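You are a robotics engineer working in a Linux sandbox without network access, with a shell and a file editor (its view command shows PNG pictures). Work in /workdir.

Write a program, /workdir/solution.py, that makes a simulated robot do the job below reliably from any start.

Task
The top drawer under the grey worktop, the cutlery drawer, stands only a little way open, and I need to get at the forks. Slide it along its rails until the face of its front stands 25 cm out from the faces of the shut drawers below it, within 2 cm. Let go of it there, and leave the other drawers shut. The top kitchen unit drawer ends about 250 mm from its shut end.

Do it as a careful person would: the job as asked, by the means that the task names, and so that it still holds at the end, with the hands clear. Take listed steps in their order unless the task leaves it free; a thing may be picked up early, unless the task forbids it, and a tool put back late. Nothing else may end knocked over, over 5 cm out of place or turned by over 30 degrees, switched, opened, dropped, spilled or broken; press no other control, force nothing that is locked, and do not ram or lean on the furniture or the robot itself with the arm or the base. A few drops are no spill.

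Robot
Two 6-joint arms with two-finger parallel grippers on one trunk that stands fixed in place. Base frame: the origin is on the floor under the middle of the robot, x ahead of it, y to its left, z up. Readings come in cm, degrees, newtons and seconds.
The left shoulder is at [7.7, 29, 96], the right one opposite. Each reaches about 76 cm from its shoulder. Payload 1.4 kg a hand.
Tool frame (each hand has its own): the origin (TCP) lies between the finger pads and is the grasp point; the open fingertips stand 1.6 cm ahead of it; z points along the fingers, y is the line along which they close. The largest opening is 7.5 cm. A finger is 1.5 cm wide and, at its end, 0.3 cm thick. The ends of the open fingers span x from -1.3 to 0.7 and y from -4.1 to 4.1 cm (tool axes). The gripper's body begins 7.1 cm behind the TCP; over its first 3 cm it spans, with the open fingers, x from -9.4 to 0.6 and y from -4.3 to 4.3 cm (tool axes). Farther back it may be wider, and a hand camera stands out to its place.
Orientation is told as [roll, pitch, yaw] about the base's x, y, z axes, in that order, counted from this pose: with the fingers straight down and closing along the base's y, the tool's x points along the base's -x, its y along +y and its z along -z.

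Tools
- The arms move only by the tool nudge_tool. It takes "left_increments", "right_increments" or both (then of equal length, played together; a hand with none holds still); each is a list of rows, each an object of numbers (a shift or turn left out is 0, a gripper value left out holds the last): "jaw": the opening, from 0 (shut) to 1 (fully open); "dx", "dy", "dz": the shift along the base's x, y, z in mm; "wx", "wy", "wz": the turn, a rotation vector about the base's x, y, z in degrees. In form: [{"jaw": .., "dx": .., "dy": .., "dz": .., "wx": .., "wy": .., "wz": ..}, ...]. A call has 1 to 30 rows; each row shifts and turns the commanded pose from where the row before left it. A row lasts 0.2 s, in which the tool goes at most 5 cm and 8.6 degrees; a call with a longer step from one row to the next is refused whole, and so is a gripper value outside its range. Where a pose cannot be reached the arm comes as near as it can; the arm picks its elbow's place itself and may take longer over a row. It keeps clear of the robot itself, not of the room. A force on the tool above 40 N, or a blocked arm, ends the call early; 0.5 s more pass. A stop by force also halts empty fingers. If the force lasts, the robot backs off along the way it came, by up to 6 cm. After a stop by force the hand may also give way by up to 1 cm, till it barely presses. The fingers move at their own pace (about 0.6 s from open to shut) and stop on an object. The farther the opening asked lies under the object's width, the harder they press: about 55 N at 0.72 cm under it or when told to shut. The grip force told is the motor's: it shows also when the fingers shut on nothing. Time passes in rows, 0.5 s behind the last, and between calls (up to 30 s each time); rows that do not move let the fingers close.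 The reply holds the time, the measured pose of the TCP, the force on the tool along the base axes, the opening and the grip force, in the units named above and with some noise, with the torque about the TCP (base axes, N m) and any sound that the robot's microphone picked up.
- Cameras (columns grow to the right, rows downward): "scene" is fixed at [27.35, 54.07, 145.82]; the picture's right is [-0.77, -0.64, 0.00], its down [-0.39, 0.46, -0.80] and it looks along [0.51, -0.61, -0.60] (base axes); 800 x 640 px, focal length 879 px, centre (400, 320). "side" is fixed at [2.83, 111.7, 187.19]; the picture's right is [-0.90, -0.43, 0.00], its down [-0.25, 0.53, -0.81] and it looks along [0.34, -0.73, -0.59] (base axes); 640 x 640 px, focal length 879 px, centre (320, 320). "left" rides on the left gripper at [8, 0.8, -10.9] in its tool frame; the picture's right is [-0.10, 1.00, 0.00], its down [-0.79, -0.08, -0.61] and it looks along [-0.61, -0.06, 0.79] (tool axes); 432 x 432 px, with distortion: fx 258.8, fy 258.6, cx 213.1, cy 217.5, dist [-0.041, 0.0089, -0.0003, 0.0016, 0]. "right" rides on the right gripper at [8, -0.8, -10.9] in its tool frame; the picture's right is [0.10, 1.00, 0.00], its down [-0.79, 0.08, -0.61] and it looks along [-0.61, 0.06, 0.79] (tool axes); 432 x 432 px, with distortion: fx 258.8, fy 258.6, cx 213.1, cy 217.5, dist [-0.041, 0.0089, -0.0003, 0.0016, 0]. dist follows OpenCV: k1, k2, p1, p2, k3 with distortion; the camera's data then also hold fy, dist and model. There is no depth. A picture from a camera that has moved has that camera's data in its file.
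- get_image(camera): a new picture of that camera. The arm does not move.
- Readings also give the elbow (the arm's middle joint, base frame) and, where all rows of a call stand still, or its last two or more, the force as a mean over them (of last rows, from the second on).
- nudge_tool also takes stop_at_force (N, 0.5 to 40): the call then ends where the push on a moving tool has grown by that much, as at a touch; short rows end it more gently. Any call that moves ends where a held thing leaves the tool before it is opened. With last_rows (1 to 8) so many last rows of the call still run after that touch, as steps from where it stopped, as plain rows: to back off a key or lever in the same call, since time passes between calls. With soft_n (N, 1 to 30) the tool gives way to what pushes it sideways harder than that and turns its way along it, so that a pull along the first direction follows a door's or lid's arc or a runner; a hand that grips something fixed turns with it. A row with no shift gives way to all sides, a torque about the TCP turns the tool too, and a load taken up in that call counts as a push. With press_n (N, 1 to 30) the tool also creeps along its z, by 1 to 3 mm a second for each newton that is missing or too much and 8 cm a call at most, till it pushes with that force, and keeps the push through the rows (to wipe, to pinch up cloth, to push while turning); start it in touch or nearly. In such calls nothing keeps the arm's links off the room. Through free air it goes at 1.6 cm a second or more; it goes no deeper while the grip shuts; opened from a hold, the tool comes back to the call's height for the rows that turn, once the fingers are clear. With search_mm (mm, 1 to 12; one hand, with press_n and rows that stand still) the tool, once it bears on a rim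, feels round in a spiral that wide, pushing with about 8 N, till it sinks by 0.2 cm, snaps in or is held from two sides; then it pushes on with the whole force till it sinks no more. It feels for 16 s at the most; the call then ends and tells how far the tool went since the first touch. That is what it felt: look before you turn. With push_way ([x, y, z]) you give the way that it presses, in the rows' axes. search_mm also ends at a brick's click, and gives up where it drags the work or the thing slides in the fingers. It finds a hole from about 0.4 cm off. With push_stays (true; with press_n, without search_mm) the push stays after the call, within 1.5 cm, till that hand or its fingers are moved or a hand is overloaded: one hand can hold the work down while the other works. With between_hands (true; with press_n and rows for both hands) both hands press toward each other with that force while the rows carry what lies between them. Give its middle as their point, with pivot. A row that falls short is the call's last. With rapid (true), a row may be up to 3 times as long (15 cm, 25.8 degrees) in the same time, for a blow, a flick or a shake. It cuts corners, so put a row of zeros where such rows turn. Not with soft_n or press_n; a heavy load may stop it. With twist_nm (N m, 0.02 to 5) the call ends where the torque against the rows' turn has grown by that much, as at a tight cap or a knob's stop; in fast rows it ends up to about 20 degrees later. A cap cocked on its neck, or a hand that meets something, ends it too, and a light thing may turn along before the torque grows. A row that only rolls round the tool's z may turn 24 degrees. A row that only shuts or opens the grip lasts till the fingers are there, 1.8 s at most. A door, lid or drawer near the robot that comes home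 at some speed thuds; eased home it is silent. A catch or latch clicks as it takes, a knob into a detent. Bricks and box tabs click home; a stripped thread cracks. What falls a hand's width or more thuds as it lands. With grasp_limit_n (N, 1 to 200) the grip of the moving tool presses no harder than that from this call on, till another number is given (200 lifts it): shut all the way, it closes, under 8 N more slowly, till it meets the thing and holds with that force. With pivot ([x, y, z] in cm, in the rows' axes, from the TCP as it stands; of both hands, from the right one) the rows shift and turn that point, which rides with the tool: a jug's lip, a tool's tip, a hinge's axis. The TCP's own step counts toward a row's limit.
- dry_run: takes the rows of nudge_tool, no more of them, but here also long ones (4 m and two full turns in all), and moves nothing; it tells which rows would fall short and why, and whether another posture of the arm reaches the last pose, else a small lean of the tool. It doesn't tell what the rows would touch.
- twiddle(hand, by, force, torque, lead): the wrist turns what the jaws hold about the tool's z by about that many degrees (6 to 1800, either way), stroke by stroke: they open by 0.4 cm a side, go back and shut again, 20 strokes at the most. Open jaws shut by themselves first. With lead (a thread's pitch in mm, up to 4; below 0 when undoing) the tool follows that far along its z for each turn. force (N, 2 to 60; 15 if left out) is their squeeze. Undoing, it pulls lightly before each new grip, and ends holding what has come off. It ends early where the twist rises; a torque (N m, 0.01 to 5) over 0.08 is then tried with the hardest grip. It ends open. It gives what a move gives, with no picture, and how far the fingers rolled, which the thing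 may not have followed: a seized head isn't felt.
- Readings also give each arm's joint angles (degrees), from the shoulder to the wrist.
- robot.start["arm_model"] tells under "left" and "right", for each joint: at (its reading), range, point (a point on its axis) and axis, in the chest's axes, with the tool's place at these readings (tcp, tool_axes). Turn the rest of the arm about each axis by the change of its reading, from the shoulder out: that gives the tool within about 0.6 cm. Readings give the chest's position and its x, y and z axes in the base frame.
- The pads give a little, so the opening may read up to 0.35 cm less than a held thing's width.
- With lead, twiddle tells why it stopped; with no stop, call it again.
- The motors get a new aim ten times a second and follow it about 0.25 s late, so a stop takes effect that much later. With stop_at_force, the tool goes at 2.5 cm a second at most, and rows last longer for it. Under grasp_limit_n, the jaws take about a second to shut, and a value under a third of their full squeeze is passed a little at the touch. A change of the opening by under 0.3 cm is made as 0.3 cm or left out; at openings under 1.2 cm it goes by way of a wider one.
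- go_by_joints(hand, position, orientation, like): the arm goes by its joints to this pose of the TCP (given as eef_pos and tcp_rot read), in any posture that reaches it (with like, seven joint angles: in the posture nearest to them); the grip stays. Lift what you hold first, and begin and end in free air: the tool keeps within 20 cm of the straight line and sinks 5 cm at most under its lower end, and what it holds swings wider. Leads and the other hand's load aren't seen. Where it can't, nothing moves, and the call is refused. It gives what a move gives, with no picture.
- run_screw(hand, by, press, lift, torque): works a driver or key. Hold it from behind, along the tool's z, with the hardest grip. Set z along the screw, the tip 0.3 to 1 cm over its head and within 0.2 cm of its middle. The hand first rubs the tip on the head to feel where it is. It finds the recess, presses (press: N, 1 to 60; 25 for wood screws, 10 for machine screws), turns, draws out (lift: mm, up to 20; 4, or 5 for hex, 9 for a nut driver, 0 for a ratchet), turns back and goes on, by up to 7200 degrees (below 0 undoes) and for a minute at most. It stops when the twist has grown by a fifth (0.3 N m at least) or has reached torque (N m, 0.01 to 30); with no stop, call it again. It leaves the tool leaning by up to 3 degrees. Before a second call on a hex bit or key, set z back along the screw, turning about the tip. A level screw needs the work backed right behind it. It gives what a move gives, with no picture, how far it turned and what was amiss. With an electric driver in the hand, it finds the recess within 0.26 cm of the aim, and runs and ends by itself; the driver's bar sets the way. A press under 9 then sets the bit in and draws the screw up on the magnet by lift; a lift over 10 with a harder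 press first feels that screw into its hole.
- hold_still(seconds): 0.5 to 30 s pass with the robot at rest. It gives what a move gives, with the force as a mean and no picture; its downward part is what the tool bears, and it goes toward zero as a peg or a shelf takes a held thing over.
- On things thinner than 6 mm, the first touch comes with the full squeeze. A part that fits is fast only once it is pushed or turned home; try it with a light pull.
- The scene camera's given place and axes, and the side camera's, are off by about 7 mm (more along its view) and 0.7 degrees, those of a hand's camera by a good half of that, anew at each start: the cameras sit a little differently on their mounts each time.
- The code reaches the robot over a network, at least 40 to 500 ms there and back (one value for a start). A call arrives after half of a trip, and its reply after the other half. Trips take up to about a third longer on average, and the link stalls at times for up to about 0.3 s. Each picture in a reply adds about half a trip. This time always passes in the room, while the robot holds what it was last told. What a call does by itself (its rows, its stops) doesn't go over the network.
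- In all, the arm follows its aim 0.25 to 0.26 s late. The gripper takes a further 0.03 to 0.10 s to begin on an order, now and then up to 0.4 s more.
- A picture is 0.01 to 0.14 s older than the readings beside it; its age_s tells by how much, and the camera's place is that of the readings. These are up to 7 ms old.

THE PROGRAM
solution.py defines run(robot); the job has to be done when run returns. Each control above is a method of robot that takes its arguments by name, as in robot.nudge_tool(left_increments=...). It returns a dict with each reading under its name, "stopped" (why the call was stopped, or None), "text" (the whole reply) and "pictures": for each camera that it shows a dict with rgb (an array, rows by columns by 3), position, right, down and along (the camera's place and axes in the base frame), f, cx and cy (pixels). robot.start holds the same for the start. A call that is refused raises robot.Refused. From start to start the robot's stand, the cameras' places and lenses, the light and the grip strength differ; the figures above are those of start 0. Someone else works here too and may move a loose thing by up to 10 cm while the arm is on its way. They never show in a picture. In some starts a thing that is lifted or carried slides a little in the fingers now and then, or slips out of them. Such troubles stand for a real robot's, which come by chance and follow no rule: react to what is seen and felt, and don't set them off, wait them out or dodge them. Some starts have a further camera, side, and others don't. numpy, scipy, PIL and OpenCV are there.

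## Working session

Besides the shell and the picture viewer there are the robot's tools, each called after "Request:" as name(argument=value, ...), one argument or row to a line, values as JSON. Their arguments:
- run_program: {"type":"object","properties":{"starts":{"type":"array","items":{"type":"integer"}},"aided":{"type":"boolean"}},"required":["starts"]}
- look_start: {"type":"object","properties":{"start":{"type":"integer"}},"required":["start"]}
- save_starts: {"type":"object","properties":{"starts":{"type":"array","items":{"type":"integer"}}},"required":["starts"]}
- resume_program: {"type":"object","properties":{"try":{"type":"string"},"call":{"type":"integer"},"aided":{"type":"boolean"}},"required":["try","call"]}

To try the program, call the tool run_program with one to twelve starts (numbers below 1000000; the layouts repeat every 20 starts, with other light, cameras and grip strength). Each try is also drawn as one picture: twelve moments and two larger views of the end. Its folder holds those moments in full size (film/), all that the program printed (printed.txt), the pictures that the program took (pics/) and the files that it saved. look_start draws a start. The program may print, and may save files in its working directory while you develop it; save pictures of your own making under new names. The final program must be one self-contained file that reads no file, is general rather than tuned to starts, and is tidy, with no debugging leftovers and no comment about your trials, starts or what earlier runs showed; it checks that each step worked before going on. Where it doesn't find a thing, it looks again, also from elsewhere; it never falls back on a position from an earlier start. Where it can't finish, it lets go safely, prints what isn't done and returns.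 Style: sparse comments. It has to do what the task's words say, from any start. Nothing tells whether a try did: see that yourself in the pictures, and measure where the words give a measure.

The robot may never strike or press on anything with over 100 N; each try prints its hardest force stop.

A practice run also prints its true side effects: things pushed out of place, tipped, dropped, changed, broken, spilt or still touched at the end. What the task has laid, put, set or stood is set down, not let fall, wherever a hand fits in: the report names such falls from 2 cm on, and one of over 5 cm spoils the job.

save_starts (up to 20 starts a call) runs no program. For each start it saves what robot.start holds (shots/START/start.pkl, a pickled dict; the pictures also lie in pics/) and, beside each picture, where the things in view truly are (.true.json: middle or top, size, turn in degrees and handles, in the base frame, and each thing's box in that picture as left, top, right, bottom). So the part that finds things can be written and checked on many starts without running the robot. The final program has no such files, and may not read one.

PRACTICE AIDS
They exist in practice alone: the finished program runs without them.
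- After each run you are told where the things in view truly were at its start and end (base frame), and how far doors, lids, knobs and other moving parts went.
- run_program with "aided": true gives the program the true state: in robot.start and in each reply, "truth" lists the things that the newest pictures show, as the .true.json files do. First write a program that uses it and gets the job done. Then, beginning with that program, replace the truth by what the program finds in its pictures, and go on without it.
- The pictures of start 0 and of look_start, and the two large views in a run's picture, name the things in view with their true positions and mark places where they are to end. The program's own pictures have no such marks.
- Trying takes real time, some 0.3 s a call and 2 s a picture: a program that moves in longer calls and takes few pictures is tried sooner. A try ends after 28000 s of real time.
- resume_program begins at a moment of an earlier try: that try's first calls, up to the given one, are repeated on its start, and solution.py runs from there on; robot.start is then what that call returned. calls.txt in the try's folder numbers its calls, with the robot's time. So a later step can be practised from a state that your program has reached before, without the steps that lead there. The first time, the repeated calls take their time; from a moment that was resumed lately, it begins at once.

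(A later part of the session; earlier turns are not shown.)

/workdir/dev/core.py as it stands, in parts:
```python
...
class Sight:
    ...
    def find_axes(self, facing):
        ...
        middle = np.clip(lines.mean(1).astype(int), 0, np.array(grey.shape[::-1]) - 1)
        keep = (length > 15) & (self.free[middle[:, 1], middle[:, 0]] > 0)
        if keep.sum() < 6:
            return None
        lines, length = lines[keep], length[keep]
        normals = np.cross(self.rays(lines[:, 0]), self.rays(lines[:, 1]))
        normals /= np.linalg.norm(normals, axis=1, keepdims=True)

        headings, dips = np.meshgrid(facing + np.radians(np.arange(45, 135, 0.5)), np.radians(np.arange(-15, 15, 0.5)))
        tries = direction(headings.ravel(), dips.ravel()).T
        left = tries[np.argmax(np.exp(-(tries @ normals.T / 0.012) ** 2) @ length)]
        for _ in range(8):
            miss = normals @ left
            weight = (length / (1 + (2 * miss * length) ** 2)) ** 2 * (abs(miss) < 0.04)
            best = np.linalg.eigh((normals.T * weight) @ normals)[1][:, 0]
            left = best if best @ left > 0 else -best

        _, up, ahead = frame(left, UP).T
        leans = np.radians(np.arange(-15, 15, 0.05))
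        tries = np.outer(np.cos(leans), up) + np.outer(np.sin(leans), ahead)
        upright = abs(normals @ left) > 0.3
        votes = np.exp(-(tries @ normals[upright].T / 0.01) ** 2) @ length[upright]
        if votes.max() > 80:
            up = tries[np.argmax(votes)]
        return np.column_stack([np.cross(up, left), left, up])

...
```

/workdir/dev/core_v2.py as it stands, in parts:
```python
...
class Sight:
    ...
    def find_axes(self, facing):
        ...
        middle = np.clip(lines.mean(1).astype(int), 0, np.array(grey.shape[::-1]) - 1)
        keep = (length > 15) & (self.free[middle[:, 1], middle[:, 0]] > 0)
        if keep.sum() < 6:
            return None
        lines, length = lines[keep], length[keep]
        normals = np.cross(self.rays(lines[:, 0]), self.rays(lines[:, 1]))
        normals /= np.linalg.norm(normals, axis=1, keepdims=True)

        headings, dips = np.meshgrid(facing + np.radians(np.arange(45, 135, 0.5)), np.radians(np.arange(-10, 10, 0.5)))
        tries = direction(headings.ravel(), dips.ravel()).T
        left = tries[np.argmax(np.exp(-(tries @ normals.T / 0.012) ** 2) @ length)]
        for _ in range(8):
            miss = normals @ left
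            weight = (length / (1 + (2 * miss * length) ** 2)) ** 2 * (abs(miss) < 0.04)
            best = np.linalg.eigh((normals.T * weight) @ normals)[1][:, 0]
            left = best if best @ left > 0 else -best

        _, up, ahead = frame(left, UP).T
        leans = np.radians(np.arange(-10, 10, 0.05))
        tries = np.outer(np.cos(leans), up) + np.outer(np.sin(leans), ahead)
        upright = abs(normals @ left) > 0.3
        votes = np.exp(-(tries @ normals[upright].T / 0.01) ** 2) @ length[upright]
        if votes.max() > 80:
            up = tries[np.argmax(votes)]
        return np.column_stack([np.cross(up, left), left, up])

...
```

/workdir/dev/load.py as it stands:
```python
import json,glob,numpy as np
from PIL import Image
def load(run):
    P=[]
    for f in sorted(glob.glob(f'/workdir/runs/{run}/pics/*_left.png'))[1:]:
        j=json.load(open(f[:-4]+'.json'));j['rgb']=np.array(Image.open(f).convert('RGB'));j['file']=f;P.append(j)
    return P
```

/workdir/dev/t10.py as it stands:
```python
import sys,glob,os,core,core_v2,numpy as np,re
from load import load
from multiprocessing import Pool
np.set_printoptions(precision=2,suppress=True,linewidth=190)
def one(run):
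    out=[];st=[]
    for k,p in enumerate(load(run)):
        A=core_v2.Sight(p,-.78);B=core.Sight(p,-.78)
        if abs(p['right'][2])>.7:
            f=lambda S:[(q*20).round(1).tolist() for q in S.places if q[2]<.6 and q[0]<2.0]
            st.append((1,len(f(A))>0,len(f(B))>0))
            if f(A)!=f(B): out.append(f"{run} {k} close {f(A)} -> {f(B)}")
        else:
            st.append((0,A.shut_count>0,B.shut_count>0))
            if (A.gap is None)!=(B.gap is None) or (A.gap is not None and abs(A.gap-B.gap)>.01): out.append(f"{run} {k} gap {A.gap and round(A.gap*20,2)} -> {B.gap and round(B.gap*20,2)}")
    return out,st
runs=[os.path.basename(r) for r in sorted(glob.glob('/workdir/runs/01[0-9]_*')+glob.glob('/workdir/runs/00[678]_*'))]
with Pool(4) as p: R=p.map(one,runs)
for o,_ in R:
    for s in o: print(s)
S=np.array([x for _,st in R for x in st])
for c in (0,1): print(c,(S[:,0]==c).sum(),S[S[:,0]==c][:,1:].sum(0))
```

View /workdir/runs/013_start824674/film.png

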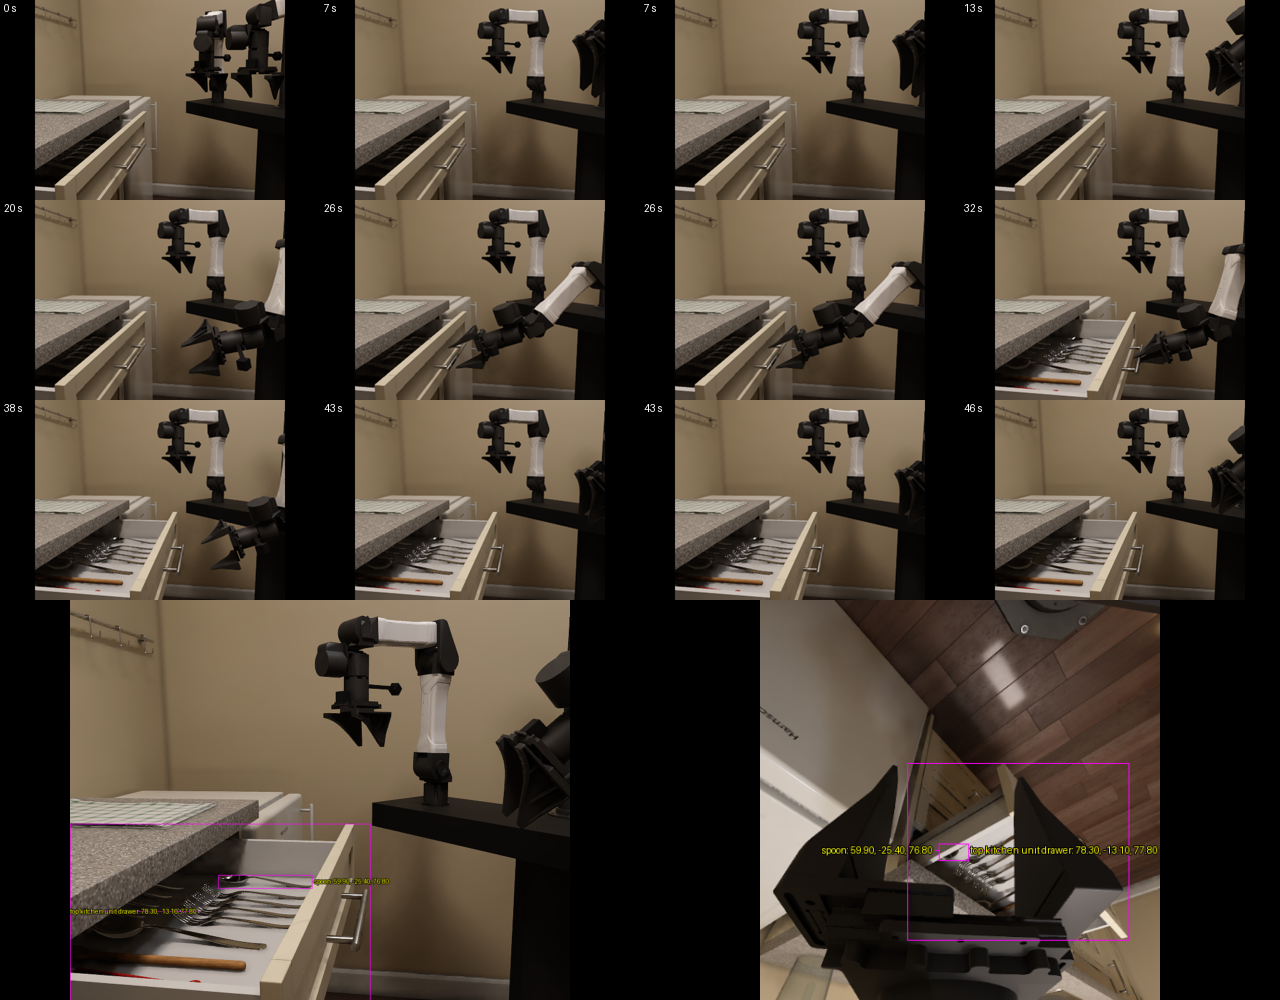

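```bash
cd /workdir; cp dev/core.py dev/core_v2.py; python3 - <<'E'
s=open('dev/core.py').read()
def rep(a,b):
    global s
    assert a in s, a
    s=s.replace(a,b)
rep("np.radians(np.arange(-10, 10, 0.5))","np.radians(np.arange(-15, 15, 0.5))")
rep("np.radians(np.arange(-10, 10, 0.05))","np.radians(np.arange(-15, 15, 0.05))")
open('dev/core.py','w').write(s)
E
cp dev/core.py solution.py; cd dev; python3 t10.py
```

```text
0 526 [510 510]
1 76 [76 76]
```

Request:
run_program(
  starts=[5003,27414,39021,70550,118846,163327,240769,318192,425604,537915,660480,871238],
)

```text
start 5003: the program ran to its end; ended at 51 s after 30 calls; force stops 0; side effects: none; picture: runs/014_start5003/film.png
truly, at the start (base frame, cm): top kitchen unit drawer middle [90.9, -18.6, 77.8], slid to 12.0 (shut 0.0, open 47.5)
truly, at the end (base frame, cm): top kitchen unit drawer middle [81.8, -9.5, 77.8], slid to 24.86 (shut 0.0, open 47.5)
truly, parts that move: top kitchen unit drawer slides from 0 (shut) to 475 (open) mm: 120 at the start, 120 to 248.6 on the way, 248.6 at the end; second kitchen unit drawer slides from 0 (shut) to 475 (open) mm: 0 at the start, 0 to 0 on the way, 0 at the end
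The top drawer stands 25.1 cm out from the shut ones.

start 27414: the program ran to its end; ended at 45 s after 30 calls; force stops 0; side effects: none; picture: runs/014_start27414/film.png
truly, at the start (base frame, cm): top kitchen unit drawer middle [87.4, -22.2, 77.8], slid to 12.0 (shut 0.0, open 47.5)
truly, at the end (base frame, cm): top kitchen unit drawer middle [78.3, -13.1, 77.8], slid to 24.88 (shut 0.0, open 47.5); spoon middle [59.9, -25.4, 76.8], turned -45.0 degrees
truly, parts that move: top kitchen unit drawer slides from 0 (shut) to 475 (open) mm: 120 at the start, 120 to 248.8 on the way, 248.8 at the end; second kitchen unit drawer slides from 0 (shut) to 475 (open) mm: 0 at the start, 0 to 0 on the way, 0 at the end
The top drawer stands 25.2 cm out from the shut ones.

start 39021: the program ran to its end; ended at 45 s after 30 calls; force stops 0; side effects: none; picture: runs/014_start39021/film.png
truly, at the start (base frame, cm): top kitchen unit drawer middle [83.8, -18.6, 77.8], slid to 12.0 (shut 0.0, open 47.5)
truly, at the end (base frame, cm): top kitchen unit drawer middle [74.6, -9.4, 77.8], slid to 25.12 (shut 0.0, open 47.5); spoon middle [56.2, -21.7, 76.8], turned -45.0 degrees; fork middle [63.9, -14.0, 77.0], turned -43.0 degrees; fork middle [61.0, -16.9, 77.0], turned -42.0 degrees; fork middle [66.7, -11.1, 77.0], turned -44.0 degrees; fork middle [69.6, -8.2, 77.0], turned -45.0 degrees
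truly, parts that move: top kitchen unit drawer slides from 0 (shut) to 475 (open) mm: 120 at the start, 120 to 251.2 on the way, 251.2 at the end; second kitchen unit drawer slides from 0 (shut) to 475 (open) mm: 0 at the start, 0 to 0 on the way, 0 at the end
The top drawer stands 25.1 cm out from the shut ones.

start 70550: the program ran to its end; ended at 40 s after 30 calls; force stops 0; side effects: none; picture: runs/014_start70550/film.png
truly, at the start (base frame, cm): top kitchen unit drawer middle [83.8, -18.6, 77.8], slid to 12.0 (shut 0.0, open 47.5)
truly, at the end (base frame, cm): top kitchen unit drawer middle [75.1, -9.8, 77.8], slid to 24.42 (shut 0.0, open 47.5); spoon middle [56.7, -22.1, 76.8], turned -45.0 degrees; fork middle [64.4, -14.5, 77.0], turned -43.0 degrees; fork middle [61.5, -17.4, 77.0], turned -42.0 degrees; fork middle [67.2, -11.6, 77.0], turned -44.0 degrees; fork middle [70.1, -8.7, 77.0], turned -45.0 degrees
truly, parts that move: top kitchen unit drawer slides from 0 (shut) to 475 (open) mm: 120 at the start, 119.9 to 244.2 on the way, 244.2 at the end; second kitchen unit drawer slides from 0 (shut) to 475 (open) mm: 0 at the start, 0 to 0 on the way, 0 at the end
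The top drawer stands 25.0 cm out from the shut ones.

start 118846: the program ran to its end; ended at 43 s after 30 calls; force stops 0; side effects: none; picture: runs/014_start118846/film.png
truly, at the start (base frame, cm): top kitchen unit drawer middle [90.9, -18.6, 77.8], slid to 12.0 (shut 0.0, open 47.5)
truly, at the end (base frame, cm): top kitchen unit drawer middle [81.9, -9.6, 77.8], slid to 24.75 (shut 0.0, open 47.5)
truly, parts that move: top kitchen unit drawer slides from 0 (shut) to 475 (open) mm: 120 at the start, 120 to 247.5 on the way, 247.5 at the end; second kitchen unit drawer slides from 0 (shut) to 475 (open) mm: 0 at the start, 0 to 0 on the way, 0 at the end
The top drawer stands 25.1 cm out from the shut ones.

start 163327: the program ran to its end; ended at 49 s after 30 calls; force stops 0; side effects: none; picture: runs/014_start163327/film.png
truly, at the start (base frame, cm): top kitchen unit drawer middle [83.8, -18.6, 77.8], slid to 12.0 (shut 0.0, open 47.5)
truly, at the end (base frame, cm): top kitchen unit drawer middle [74.8, -9.5, 77.8], slid to 24.84 (shut 0.0, open 47.5); spoon middle [56.4, -21.9, 76.8], turned -45.0 degrees; fork middle [64.1, -14.2, 77.0], turned -43.0 degrees; fork middle [61.2, -17.1, 77.0], turned -42.0 degrees; fork middle [66.9, -11.3, 77.0], turned -44.0 degrees; fork middle [69.8, -8.4, 77.0], turned -45.0 degrees
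truly, parts that move: top kitchen unit drawer slides from 0 (shut) to 475 (open) mm: 120 at the start, 119.8 to 248.4 on the way, 248.4 at the end; second kitchen unit drawer slides from 0 (shut) to 475 (open) mm: 0 at the start, 0 to 0 on the way, 0 at the end
The top drawer stands 24.9 cm out from the shut ones.

start 240769: the program ran to its end; ended at 48 s after 30 calls; force stops 0; side effects: none; picture: runs/014_start240769/film.png
truly, at the start (base frame, cm): top kitchen unit drawer middle [90.9, -18.6, 77.8], slid to 12.0 (shut 0.0, open 47.5)
truly, at the end (base frame, cm): top kitchen unit drawer middle [81.8, -9.5, 77.8], slid to 24.84 (shut 0.0, open 47.5)
truly, parts that move: top kitchen unit drawer slides from 0 (shut) to 475 (open) mm: 120 at the start, 120 to 248.4 on the way, 248.4 at the end; second kitchen unit drawer slides from 0 (shut) to 475 (open) mm: 0 at the start, 0 to 0 on the way, 0 at the end
The top drawer stands 25.0 cm out from the shut ones.

start 318192: the program ran to its end; ended at 45 s after 30 calls; force stops 0; side effects: none; picture: runs/014_start318192/film.png
truly, at the start (base frame, cm): top kitchen unit drawer middle [83.8, -18.6, 77.8], slid to 12.0 (shut 0.0, open 47.5)
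truly, at the end (base frame, cm): top kitchen unit drawer middle [74.6, -9.4, 77.8], slid to 25.07 (shut 0.0, open 47.5); spoon middle [56.2, -21.7, 76.8], turned -45.0 degrees; fork middle [63.9, -14.0, 77.0], turned -43.0 degrees; fork middle [61.0, -16.9, 77.0], turned -42.0 degrees; fork middle [66.8, -11.1, 77.0], turned -44.0 degrees; fork middle [69.6, -8.3, 77.0], turned -45.0 degrees
truly, parts that move: top kitchen unit drawer slides from 0 (shut) to 475 (open) mm: 120 at the start, 120 to 250.7 on the way, 250.7 at the end; second kitchen unit drawer slides from 0 (shut) to 475 (open) mm: 0 at the start, 0 to 0 on the way, 0 at the end
The top drawer stands 24.9 cm out from the shut ones.

start 425604: the program ran to its end; ended at 45 s after 30 calls; force stops 0; side effects: none; picture: runs/014_start425604/film.png
truly, at the start (base frame, cm): top kitchen unit drawer middle [83.8, -18.6, 77.8], slid to 12.0 (shut 0.0, open 47.5)
truly, at the end (base frame, cm): top kitchen unit drawer middle [75.0, -9.8, 77.8], slid to 24.5 (shut 0.0, open 47.5); spoon middle [56.6, -22.1, 76.8], turned -45.0 degrees; fork middle [64.3, -14.4, 77.0], turned -43.0 degrees; fork middle [61.4, -17.3, 77.0], turned -42.0 degrees; fork middle [67.2, -11.6, 77.0], turned -44.0 degrees; fork middle [70.1, -8.7, 77.0], turned -45.0 degrees
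truly, parts that move: top kitchen unit drawer slides from 0 (shut) to 475 (open) mm: 120 at the start, 119.9 to 245 on the way, 245 at the end; second kitchen unit drawer slides from 0 (shut) to 475 (open) mm: 0 at the start, 0 to 0 on the way, 0 at the end
The top drawer stands 25.0 cm out from the shut ones.

start 537915: the program ran to its end; ended at 44 s after 30 calls; force stops 0; side effects: none; picture: runs/014_start537915/film.png
truly, at the start (base frame, cm): top kitchen unit drawer middle [87.4, -22.2, 77.8], slid to 12.0 (shut 0.0, open 47.5)
truly, at the end (base frame, cm): top kitchen unit drawer middle [78.4, -13.2, 77.8], slid to 24.73 (shut 0.0, open 47.5); spoon middle [60.0, -25.5, 76.8], turned -45.0 degrees
truly, parts that move: top kitchen unit drawer slides from 0 (shut) to 475 (open) mm: 120 at the start, 120 to 247.3 on the way, 247.3 at the end; second kitchen unit drawer slides from 0 (shut) to 475 (open) mm: 0 at the start, 0 to 0 on the way, 0 at the end
The top drawer stands 25.0 cm out from the shut ones.

start 660480: the program ran to its end; ended at 48 s after 29 calls; force stops 0; side effects: none; picture: runs/014_start660480/film.png
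truly, at the start (base frame, cm): top kitchen unit drawer middle [90.9, -18.6, 77.8], slid to 12.0 (shut 0.0, open 47.5)
truly, at the end (base frame, cm): top kitchen unit drawer middle [82.0, -9.6, 77.8], slid to 24.65 (shut 0.0, open 47.5)
truly, parts that move: top kitchen unit drawer slides from 0 (shut) to 475 (open) mm: 120 at the start, 120 to 246.5 on the way, 246.5 at the end; second kitchen unit drawer slides from 0 (shut) to 475 (open) mm: 0 at the start, 0 to 0 on the way, 0 at the end
The top drawer stands 24.8 cm out from the shut ones.

start 871238: the program ran to its end; ended at 54 s after 30 calls; force stops 0; side effects: none; picture: runs/014_start871238/film.png
truly, at the start (base frame, cm): top kitchen unit drawer middle [87.4, -22.2, 77.8], slid to 12.0 (shut 0.0, open 47.5)
truly, at the end (base frame, cm): top kitchen unit drawer middle [78.3, -13.1, 77.8], slid to 24.88 (shut 0.0, open 47.5); spoon middle [59.9, -25.4, 76.8], turned -45.0 degrees
truly, parts that move: top kitchen unit drawer slides from 0 (shut) to 475 (open) mm: 120 at the start, 119.9 to 248.8 on the way, 248.8 at the end; second kitchen unit drawer slides from 0 (shut) to 475 (open) mm: 0 at the start, 0 to 0 on the way, 0 at the end
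The top drawer stands 25.0 cm out from the shut ones.
```

Request:
run_program(
  starts=[8861,33306,54972,97117,142583,207740,286444,364009,471230,605558,739967,948805],
)

```text
start 8861: the program ran to its end; ended at 50 s after 30 calls; force stops 0; side effects: none; picture: runs/015_start8861/film.png
truly, at the start (base frame, cm): top kitchen unit drawer middle [83.8, -18.6, 77.8], slid to 12.0 (shut 0.0, open 47.5)
truly, at the end (base frame, cm): top kitchen unit drawer middle [74.5, -9.3, 77.8], slid to 25.18 (shut 0.0, open 47.5); spoon middle [56.1, -21.6, 76.8], turned -45.0 degrees; fork middle [63.8, -13.9, 77.0], turned -43.0 degrees; fork middle [60.9, -16.8, 77.0], turned -42.0 degrees; fork middle [66.7, -11.1, 77.0], turned -44.0 degrees; fork middle [69.6, -8.2, 77.0], turned -45.0 degrees
truly, parts that move: top kitchen unit drawer slides from 0 (shut) to 475 (open) mm: 120 at the start, 120 to 251.8 on the way, 251.8 at the end; second kitchen unit drawer slides from 0 (shut) to 475 (open) mm: 0 at the start, 0 to 0 on the way, 0 at the end
The top drawer stands 25.0 cm out from the shut ones.

start 33306: the program ran to its end; ended at 46 s after 30 calls; force stops 0; side effects: none; picture: runs/015_start33306/film.png
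truly, at the start (base frame, cm): top kitchen unit drawer middle [90.9, -18.6, 77.8], slid to 12.0 (shut 0.0, open 47.5)
truly, at the end (base frame, cm): top kitchen unit drawer middle [82.0, -9.7, 77.8], slid to 24.66 (shut 0.0, open 47.5)
truly, parts that move: top kitchen unit drawer slides from 0 (shut) to 475 (open) mm: 120 at the start, 120 to 246.6 on the way, 246.6 at the end; second kitchen unit drawer slides from 0 (shut) to 475 (open) mm: 0 at the start, 0 to 0 on the way, 0 at the end
The top drawer stands 25.0 cm out from the shut ones.

start 54972: the program ran to its end; ended at 44 s after 30 calls; force stops 0; side effects: none; picture: runs/015_start54972/film.png
truly, at the start (base frame, cm): top kitchen unit drawer middle [83.8, -18.6, 77.8], slid to 12.0 (shut 0.0, open 47.5)
truly, at the end (base frame, cm): top kitchen unit drawer middle [74.8, -9.6, 77.8], slid to 24.82 (shut 0.0, open 47.5); spoon middle [56.4, -21.9, 76.8], turned -45.0 degrees; fork middle [64.1, -14.2, 77.0], turned -43.0 degrees; fork middle [61.2, -17.1, 77.0], turned -42.0 degrees; fork middle [66.9, -11.3, 77.0], turned -44.0 degrees; fork middle [69.8, -8.4, 77.0], turned -45.0 degrees
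truly, parts that move: top kitchen unit drawer slides from 0 (shut) to 475 (open) mm: 120 at the start, 120 to 248.2 on the way, 248.2 at the end; second kitchen unit drawer slides from 0 (shut) to 475 (open) mm: 0 at the start, 0 to 0 on the way, 0 at the end
The top drawer stands 24.8 cm out from the shut ones.

start 97117: the program ran to its end; ended at 49 s after 30 calls; force stops 0; side effects: none; picture: runs/015_start97117/film.png
truly, at the start (base frame, cm): top kitchen unit drawer middle [87.4, -22.2, 77.8], slid to 12.0 (shut 0.0, open 47.5)
truly, at the end (base frame, cm): top kitchen unit drawer middle [78.3, -13.1, 77.8], slid to 24.82 (shut 0.0, open 47.5); spoon middle [59.9, -25.4, 76.8], turned -45.0 degrees
truly, parts that move: top kitchen unit drawer slides from 0 (shut) to 475 (open) mm: 120 at the start, 120 to 248.2 on the way, 248.2 at the end; second kitchen unit drawer slides from 0 (shut) to 475 (open) mm: 0 at the start, 0 to 0 on the way, 0 at the end
The top drawer stands 24.8 cm out from the shut ones.

start 142583: the program ran to its end; ended at 52 s after 30 calls; force stops 0; side effects: none; picture: runs/015_start142583/film.png
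truly, at the start (base frame, cm): top kitchen unit drawer middle [90.9, -18.6, 77.8], slid to 12.0 (shut 0.0, open 47.5)
truly, at the end (base frame, cm): top kitchen unit drawer middle [81.8, -9.5, 77.8], slid to 24.91 (shut 0.0, open 47.5)
truly, parts that move: top kitchen unit drawer slides from 0 (shut) to 475 (open) mm: 120 at the start, 120 to 249.1 on the way, 249.1 at the end; second kitchen unit drawer slides from 0 (shut) to 475 (open) mm: 0 at the start, 0 to 0 on the way, 0 at the end
The top drawer stands 25.2 cm out from the shut ones.

start 207740: the program ran to its end; ended at 52 s after 31 calls; force stops 0; side effects: none; picture: runs/015_start207740/film.png
truly, at the start (base frame, cm): top kitchen unit drawer middle [90.9, -18.6, 77.8], slid to 12.0 (shut 0.0, open 47.5)
truly, at the end (base frame, cm): top kitchen unit drawer middle [81.8, -9.5, 77.8], slid to 24.86 (shut 0.0, open 47.5)
truly, parts that move: top kitchen unit drawer slides from 0 (shut) to 475 (open) mm: 120 at the start, 120 to 248.6 on the way, 248.6 at the end; second kitchen unit drawer slides from 0 (shut) to 475 (open) mm: 0 at the start, 0 to 0 on the way, 0 at the end
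The top drawer stands 24.8 cm out from the shut ones.

start 286444: the program ran to its end; ended at 43 s after 30 calls; force stops 0; side effects: none; picture: runs/015_start286444/film.png
truly, at the start (base frame, cm): top kitchen unit drawer middle [83.8, -18.6, 77.8], slid to 12.0 (shut 0.0, open 47.5)
truly, at the end (base frame, cm): top kitchen unit drawer middle [74.9, -9.7, 77.8], slid to 24.57 (shut 0.0, open 47.5); spoon middle [56.6, -22.0, 76.8], turned -45.0 degrees; fork middle [64.2, -14.4, 77.0], turned -43.0 degrees; fork middle [67.1, -11.5, 77.0], turned -44.0 degrees; fork middle [61.4, -17.3, 77.0], turned -42.0 degrees; fork middle [70.0, -8.6, 77.0], turned -45.0 degrees
truly, parts that move: top kitchen unit drawer slides from 0 (shut) to 475 (open) mm: 120 at the start, 120 to 245.7 on the way, 245.7 at the end; second kitchen unit drawer slides from 0 (shut) to 475 (open) mm: 0 at the start, 0 to 0 on the way, 0 at the end
The top drawer stands 25.1 cm out from the shut ones.

start 364009: the program ran to its end; ended at 42 s after 30 calls; force stops 0; side effects: none; picture: runs/015_start364009/film.png
truly, at the start (base frame, cm): top kitchen unit drawer middle [90.9, -18.6, 77.8], slid to 12.0 (shut 0.0, open 47.5)
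truly, at the end (base frame, cm): top kitchen unit drawer middle [81.9, -9.6, 77.8], slid to 24.73 (shut 0.0, open 47.5)
truly, parts that move: top kitchen unit drawer slides from 0 (shut) to 475 (open) mm: 120 at the start, 120 to 247.3 on the way, 247.3 at the end; second kitchen unit drawer slides from 0 (shut) to 475 (open) mm: 0 at the start, 0 to 0 on the way, 0 at the end
The top drawer stands 24.9 cm out from the shut ones.

start 471230: the program ran to its end; ended at 41 s after 30 calls; force stops 0; side effects: none; picture: runs/015_start471230/film.png
truly, at the start (base frame, cm): top kitchen unit drawer middle [83.8, -18.6, 77.8], slid to 12.0 (shut 0.0, open 47.5)
truly, at the end (base frame, cm): top kitchen unit drawer middle [74.9, -9.7, 77.8], slid to 24.62 (shut 0.0, open 47.5); spoon middle [56.6, -22.0, 76.8], turned -45.0 degrees; fork middle [64.2, -14.3, 77.0], turned -43.0 degrees; fork middle [61.3, -17.2, 77.0], turned -42.0 degrees; fork middle [67.1, -11.4, 77.0], turned -44.0 degrees; fork middle [70.0, -8.6, 77.0], turned -45.0 degrees
truly, parts that move: top kitchen unit drawer slides from 0 (shut) to 475 (open) mm: 120 at the start, 120 to 246.2 on the way, 246.2 at the end; second kitchen unit drawer slides from 0 (shut) to 475 (open) mm: 0 at the start, 0 to 0 on the way, 0 at the end
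The top drawer stands 25.1 cm out from the shut ones.

start 605558: the program ran to its end; ended at 42 s after 30 calls; force stops 0; side effects: none; picture: runs/015_start605558/film.png
truly, at the start (base frame, cm): top kitchen unit drawer middle [87.4, -22.1, 77.8], slid to 12.0 (shut 0.0, open 47.5)
truly, at the end (base frame, cm): top kitchen unit drawer middle [78.5, -13.2, 77.8], slid to 24.61 (shut 0.0, open 47.5); spoon middle [60.1, -25.5, 76.8], turned -45.0 degrees
truly, parts that move: top kitchen unit drawer slides from 0 (shut) to 475 (open) mm: 120 at the start, 118.9 to 246.1 on the way, 246.1 at the end; second kitchen unit drawer slides from 0 (shut) to 475 (open) mm: 0 at the start, 0 to 0 on the way, 0 at the end
The top drawer stands 24.8 cm out from the shut ones.

start 739967: the program ran to its end; ended at 51 s after 30 calls; force stops 0; side effects: none; picture: runs/015_start739967/film.png
truly, at the start (base frame, cm): top kitchen unit drawer middle [83.8, -18.6, 77.8], slid to 12.0 (shut 0.0, open 47.5)
truly, at the end (base frame, cm): top kitchen unit drawer middle [74.7, -9.5, 77.8], slid to 24.93 (shut 0.0, open 47.5); spoon middle [56.3, -21.8, 76.8], turned -45.0 degrees; fork middle [64.0, -14.1, 77.0], turned -43.0 degrees; fork middle [61.1, -17.0, 77.0], turned -42.0 degrees; fork middle [66.9, -11.2, 77.0], turned -44.0 degrees; fork middle [69.7, -8.3, 77.0], turned -45.0 degrees
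truly, parts that move: top kitchen unit drawer slides from 0 (shut) to 475 (open) mm: 120 at the start, 119.9 to 249.3 on the way, 249.3 at the end; second kitchen unit drawer slides from 0 (shut) to 475 (open) mm: 0 at the start, 0 to 0 on the way, 0 at the end
The top drawer stands 24.7 cm out from the shut ones.

start 948805: the program ran to its end; ended at 42 s after 30 calls; force stops 0; side effects: none; picture: runs/015_start948805/film.png
truly, at the start (base frame, cm): top kitchen unit drawer middle [87.4, -22.1, 77.8], slid to 12.0 (shut 0.0, open 47.5)
truly, at the end (base frame, cm): top kitchen unit drawer middle [78.3, -13.1, 77.8], slid to 24.8 (shut 0.0, open 47.5); spoon middle [60.0, -25.4, 76.8], turned -45.0 degrees
truly, parts that move: top kitchen unit drawer slides from 0 (shut) to 475 (open) mm: 120 at the start, 120 to 248 on the way, 248 at the end; second kitchen unit drawer slides from 0 (shut) to 475 (open) mm: 0 at the start, 0 to 0 on the way, 0 at the end
The top drawer stands 25.2 cm out from the shut ones.
```

Request:
run_program(
  starts=[2226,44781,66093,105512,189940,272207,351679,498323,563104,714436,806650,927749],
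)

```text
start 2226: the program ran to its end; ended at 42 s after 30 calls; force stops 0; side effects: none; picture: runs/016_start2226/film.png
truly, at the start (base frame, cm): top kitchen unit drawer middle [90.9, -18.6, 77.8], slid to 12.0 (shut 0.0, open 47.5)
truly, at the end (base frame, cm): top kitchen unit drawer middle [81.8, -9.5, 77.8], slid to 24.87 (shut 0.0, open 47.5)
truly, parts that move: top kitchen unit drawer slides from 0 (shut) to 475 (open) mm: 120 at the start, 120 to 248.7 on the way, 248.7 at the end; second kitchen unit drawer slides from 0 (shut) to 475 (open) mm: 0 at the start, 0 to 0 on the way, 0 at the end
The top drawer stands 25.1 cm out from the shut ones.

start 44781: the program ran to its end; ended at 46 s after 30 calls; force stops 0; side effects: none; picture: runs/016_start44781/film.png
truly, at the start (base frame, cm): top kitchen unit drawer middle [83.8, -18.6, 77.8], slid to 12.0 (shut 0.0, open 47.5)
truly, at the end (base frame, cm): top kitchen unit drawer middle [74.7, -9.5, 77.8], slid to 24.87 (shut 0.0, open 47.5); spoon middle [56.4, -21.8, 76.8], turned -45.0 degrees; fork middle [64.0, -14.2, 77.0], turned -43.0 degrees; fork middle [61.2, -17.0, 77.0], turned -42.0 degrees; fork middle [66.9, -11.3, 77.0], turned -44.0 degrees; fork middle [69.8, -8.4, 77.0], turned -45.0 degrees
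truly, parts that move: top kitchen unit drawer slides from 0 (shut) to 475 (open) mm: 120 at the start, 120 to 248.7 on the way, 248.7 at the end; second kitchen unit drawer slides from 0 (shut) to 475 (open) mm: 0 at the start, 0 to 0 on the way, 0 at the end
The top drawer stands 24.9 cm out from the shut ones.

start 66093: the program ran to its end; ended at 42 s after 29 calls; force stops 0; side effects: none; picture: runs/016_start66093/film.png
truly, at the start (base frame, cm): top kitchen unit drawer middle [87.4, -22.2, 77.8], slid to 12.0 (shut 0.0, open 47.5)
truly, at the end (base frame, cm): top kitchen unit drawer middle [78.5, -13.3, 77.8], slid to 24.58 (shut 0.0, open 47.5); spoon middle [60.1, -25.6, 76.8], turned -45.0 degrees
truly, parts that move: top kitchen unit drawer slides from 0 (shut) to 475 (open) mm: 120 at the start, 120 to 245.8 on the way, 245.8 at the end; second kitchen unit drawer slides from 0 (shut) to 475 (open) mm: 0 at the start, 0 to 0 on the way, 0 at the end
The top drawer stands 24.9 cm out from the shut ones.

start 105512: the program ran to its end; ended at 48 s after 30 calls; force stops 0; side effects: none; picture: runs/016_start105512/film.png
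truly, at the start (base frame, cm): top kitchen unit drawer middle [83.8, -18.6, 77.8], slid to 12.0 (shut 0.0, open 47.5)
truly, at the end (base frame, cm): top kitchen unit drawer middle [74.6, -9.4, 77.8], slid to 25.1 (shut 0.0, open 47.5); spoon middle [56.2, -21.7, 76.8], turned -45.0 degrees; fork middle [63.9, -14.0, 77.0], turned -43.0 degrees; fork middle [61.0, -16.9, 77.0], turned -42.0 degrees; fork middle [66.7, -11.1, 77.0], turned -44.0 degrees; fork middle [69.6, -8.2, 77.0], turned -45.0 degrees
truly, parts that move: top kitchen unit drawer slides from 0 (shut) to 475 (open) mm: 120 at the start, 119.9 to 251 on the way, 251 at the end; second kitchen unit drawer slides from 0 (shut) to 475 (open) mm: 0 at the start, 0 to 0 on the way, 0 at the end
The top drawer stands 24.7 cm out from the shut ones.

start 189940: the program ran to its end; ended at 49 s after 29 calls; force stops 0; side effects: none; picture: runs/016_start189940/film.png
truly, at the start (base frame, cm): top kitchen unit drawer middle [90.9, -18.6, 77.8], slid to 12.0 (shut 0.0, open 47.5)
truly, at the end (base frame, cm): top kitchen unit drawer middle [81.9, -9.6, 77.8], slid to 24.76 (shut 0.0, open 47.5)
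truly, parts that move: top kitchen unit drawer slides from 0 (shut) to 475 (open) mm: 120 at the start, 120 to 247.6 on the way, 247.6 at the end; second kitchen unit drawer slides from 0 (shut) to 475 (open) mm: 0 at the start, 0 to 0 on the way, 0 at the end
The top drawer stands 24.9 cm out from the shut ones.

start 272207: the program ran to its end; ended at 42 s after 30 calls; force stops 0; side effects: none; picture: runs/016_start272207/film.png
truly, at the start (base frame, cm): top kitchen unit drawer middle [83.8, -18.6, 77.8], slid to 12.0 (shut 0.0, open 47.5)
truly, at the end (base frame, cm): top kitchen unit drawer middle [74.7, -9.4, 77.8], slid to 24.99 (shut 0.0, open 47.5); spoon middle [56.3, -21.7, 76.8], turned -45.0 degrees; fork middle [64.0, -14.1, 77.0], turned -43.0 degrees; fork middle [61.1, -16.9, 77.0], turned -42.0 degrees; fork middle [66.8, -11.2, 77.0], turned -44.0 degrees; fork middle [69.7, -8.3, 77.0], turned -45.0 degrees
truly, parts that move: top kitchen unit drawer slides from 0 (shut) to 475 (open) mm: 120 at the start, 120 to 249.9 on the way, 249.9 at the end; second kitchen unit drawer slides from 0 (shut) to 475 (open) mm: 0 at the start, 0 to 0 on the way, 0 at the end
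The top drawer stands 25.0 cm out from the shut ones.

start 351679: the program ran to its end; ended at 46 s after 30 calls; force stops 0; side effects: none; picture: runs/016_start351679/film.png
truly, at the start (base frame, cm): top kitchen unit drawer middle [87.4, -22.2, 77.8], slid to 12.0 (shut 0.0, open 47.5)
truly, at the end (base frame, cm): top kitchen unit drawer middle [78.2, -12.9, 77.8], slid to 25.04 (shut 0.0, open 47.5); spoon middle [59.8, -25.2, 76.8], turned -45.0 degrees
truly, parts that move: top kitchen unit drawer slides from 0 (shut) to 475 (open) mm: 120 at the start, 119.9 to 250.4 on the way, 250.4 at the end; second kitchen unit drawer slides from 0 (shut) to 475 (open) mm: 0 at the start, 0 to 0 on the way, 0 at the end
The top drawer stands 25.0 cm out from the shut ones.

start 498323: the program ran to its end; ended at 43 s after 30 calls; force stops 0; side effects: none; picture: runs/016_start498323/film.png
truly, at the start (base frame, cm): top kitchen unit drawer middle [90.9, -18.6, 77.8], slid to 12.0 (shut 0.0, open 47.5)
truly, at the end (base frame, cm): top kitchen unit drawer middle [81.7, -9.5, 77.8], slid to 24.95 (shut 0.0, open 47.5)
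truly, parts that move: top kitchen unit drawer slides from 0 (shut) to 475 (open) mm: 120 at the start, 120 to 249.5 on the way, 249.5 at the end; second kitchen unit drawer slides from 0 (shut) to 475 (open) mm: 0 at the start, 0 to 0 on the way, 0 at the end
The top drawer stands 25.0 cm out from the shut ones.

start 563104: the program ran to its end; ended at 48 s after 30 calls; force stops 0; side effects: none; picture: runs/016_start563104/film.png
truly, at the start (base frame, cm): top kitchen unit drawer middle [83.8, -18.6, 77.8], slid to 12.0 (shut 0.0, open 47.5)
truly, at the end (base frame, cm): top kitchen unit drawer middle [75.0, -9.7, 77.8], slid to 24.56 (shut 0.0, open 47.5); spoon middle [56.6, -22.1, 76.8], turned -45.0 degrees; fork middle [64.3, -14.4, 77.0], turned -43.0 degrees; fork middle [67.1, -11.5, 77.0], turned -44.0 degrees; fork middle [61.4, -17.3, 77.0], turned -42.0 degrees; fork middle [70.0, -8.6, 77.0], turned -45.0 degrees
truly, parts that move: top kitchen unit drawer slides from 0 (shut) to 475 (open) mm: 120 at the start, 120 to 245.6 on the way, 245.6 at the end; second kitchen unit drawer slides from 0 (shut) to 475 (open) mm: 0 at the start, 0 to 0 on the way, 0 at the end
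The top drawer stands 25.1 cm out from the shut ones.

start 714436: the program ran to its end; ended at 53 s after 30 calls; force stops 0; side effects: none; picture: runs/016_start714436/film.png
truly, at the start (base frame, cm): top kitchen unit drawer middle [87.4, -22.2, 77.8], slid to 12.0 (shut 0.0, open 47.5)
truly, at the end (base frame, cm): top kitchen unit drawer middle [78.3, -13.1, 77.8], slid to 24.89 (shut 0.0, open 47.5); spoon middle [59.9, -25.4, 76.8], turned -45.0 degrees
truly, parts that move: top kitchen unit drawer slides from 0 (shut) to 475 (open) mm: 120 at the start, 120 to 248.9 on the way, 248.9 at the end; second kitchen unit drawer slides from 0 (shut) to 475 (open) mm: 0 at the start, 0 to 0 on the way, 0 at the end
The top drawer stands 25.0 cm out from the shut ones.

start 806650: the program ran to its end; ended at 43 s after 30 calls; force stops 0; side effects: none; picture: runs/016_start806650/film.png
truly, at the start (base frame, cm): top kitchen unit drawer middle [83.8, -18.6, 77.8], slid to 12.0 (shut 0.0, open 47.5)
truly, at the end (base frame, cm): top kitchen unit drawer middle [75.0, -9.8, 77.8], slid to 24.46 (shut 0.0, open 47.5); spoon middle [56.7, -22.1, 76.8], turned -45.0 degrees; fork middle [64.3, -14.5, 77.0], turned -43.0 degrees; fork middle [61.5, -17.3, 77.0], turned -42.0 degrees; fork middle [67.2, -11.6, 77.0], turned -44.0 degrees; fork middle [70.1, -8.7, 77.0], turned -45.0 degrees
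truly, parts that move: top kitchen unit drawer slides from 0 (shut) to 475 (open) mm: 120 at the start, 120 to 244.6 on the way, 244.6 at the end; second kitchen unit drawer slides from 0 (shut) to 475 (open) mm: 0 at the start, 0 to 0 on the way, 0 at the end
The top drawer stands 24.9 cm out from the shut ones.

start 927749: the program ran to its end; ended at 42 s after 30 calls; force stops 0; side effects: none; picture: runs/016_start927749/film.png
truly, at the start (base frame, cm): top kitchen unit drawer middle [90.9, -18.6, 77.8], slid to 12.0 (shut 0.0, open 47.5)
truly, at the end (base frame, cm): top kitchen unit drawer middle [81.9, -9.6, 77.8], slid to 24.71 (shut 0.0, open 47.5)
truly, parts that move: top kitchen unit drawer slides from 0 (shut) to 475 (open) mm: 120 at the start, 120 to 247.1 on the way, 247.1 at the end; second kitchen unit drawer slides from 0 (shut) to 475 (open) mm: 0 at the start, 0 to 0 on the way, 0 at the end
The top drawer stands 24.9 cm out from the shut ones.
```

```bash
cd /workdir; cmp solution.py dev/core.py && echo same; grep -n "open(\|pickle\|truth\|practice\|_LOG" solution.py; grep -n "#" solution.py; tail -32 solution.py
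```

```text
same
21:# The open gripper in its own camera's picture, with room for the play of the mount.
73:        # Where the camera is from each bar, in lengths of that bar.
219:        # The handle's usual length only stands in until a second sight gives the scale.
372:        # The readings' error changes with the posture, most of all across the view.
        raise Unfinished("the drawer does not give way")


def open_drawer(arm):
    drawer = find_drawer(arm)
    for _ in range(ROUNDS):
        if abs(GOAL - drawer.opening()) <= GOOD_ENOUGH:
            break
        distance = GOAL - drawer.opening()
        if take_handle(arm, drawer):
            slide(arm, drawer, distance)
        else:
            drawer.moved(0, False)
        arm.let_go()
        if not survey(arm, drawer, 3):
            drawer = find_drawer(arm)
    if abs(GOAL - drawer.opening()) > GOOD_ENOUGH:
        raise Unfinished(f"the drawer still stands {drawer.opening():.1f} cm out")
    return drawer.opening()


def run(robot):
    left, right = Arm(robot, "left"), Arm(robot, "right")
    try:
        right.travel(RIGHT_REST, right.tool)
        print(f"The top drawer stands {open_drawer(left):.1f} cm out from the shut ones.")
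    except (Unfinished, robot.Refused) as reason:
        print(f"Not done: the top drawer is not known to stand {GOAL:.0f} cm out; {reason}.")
        try:
            left.let_go()
        except (Unfinished, robot.Refused) as reason:
            print(f"The left hand is not clear of the handle: {reason}.")
```

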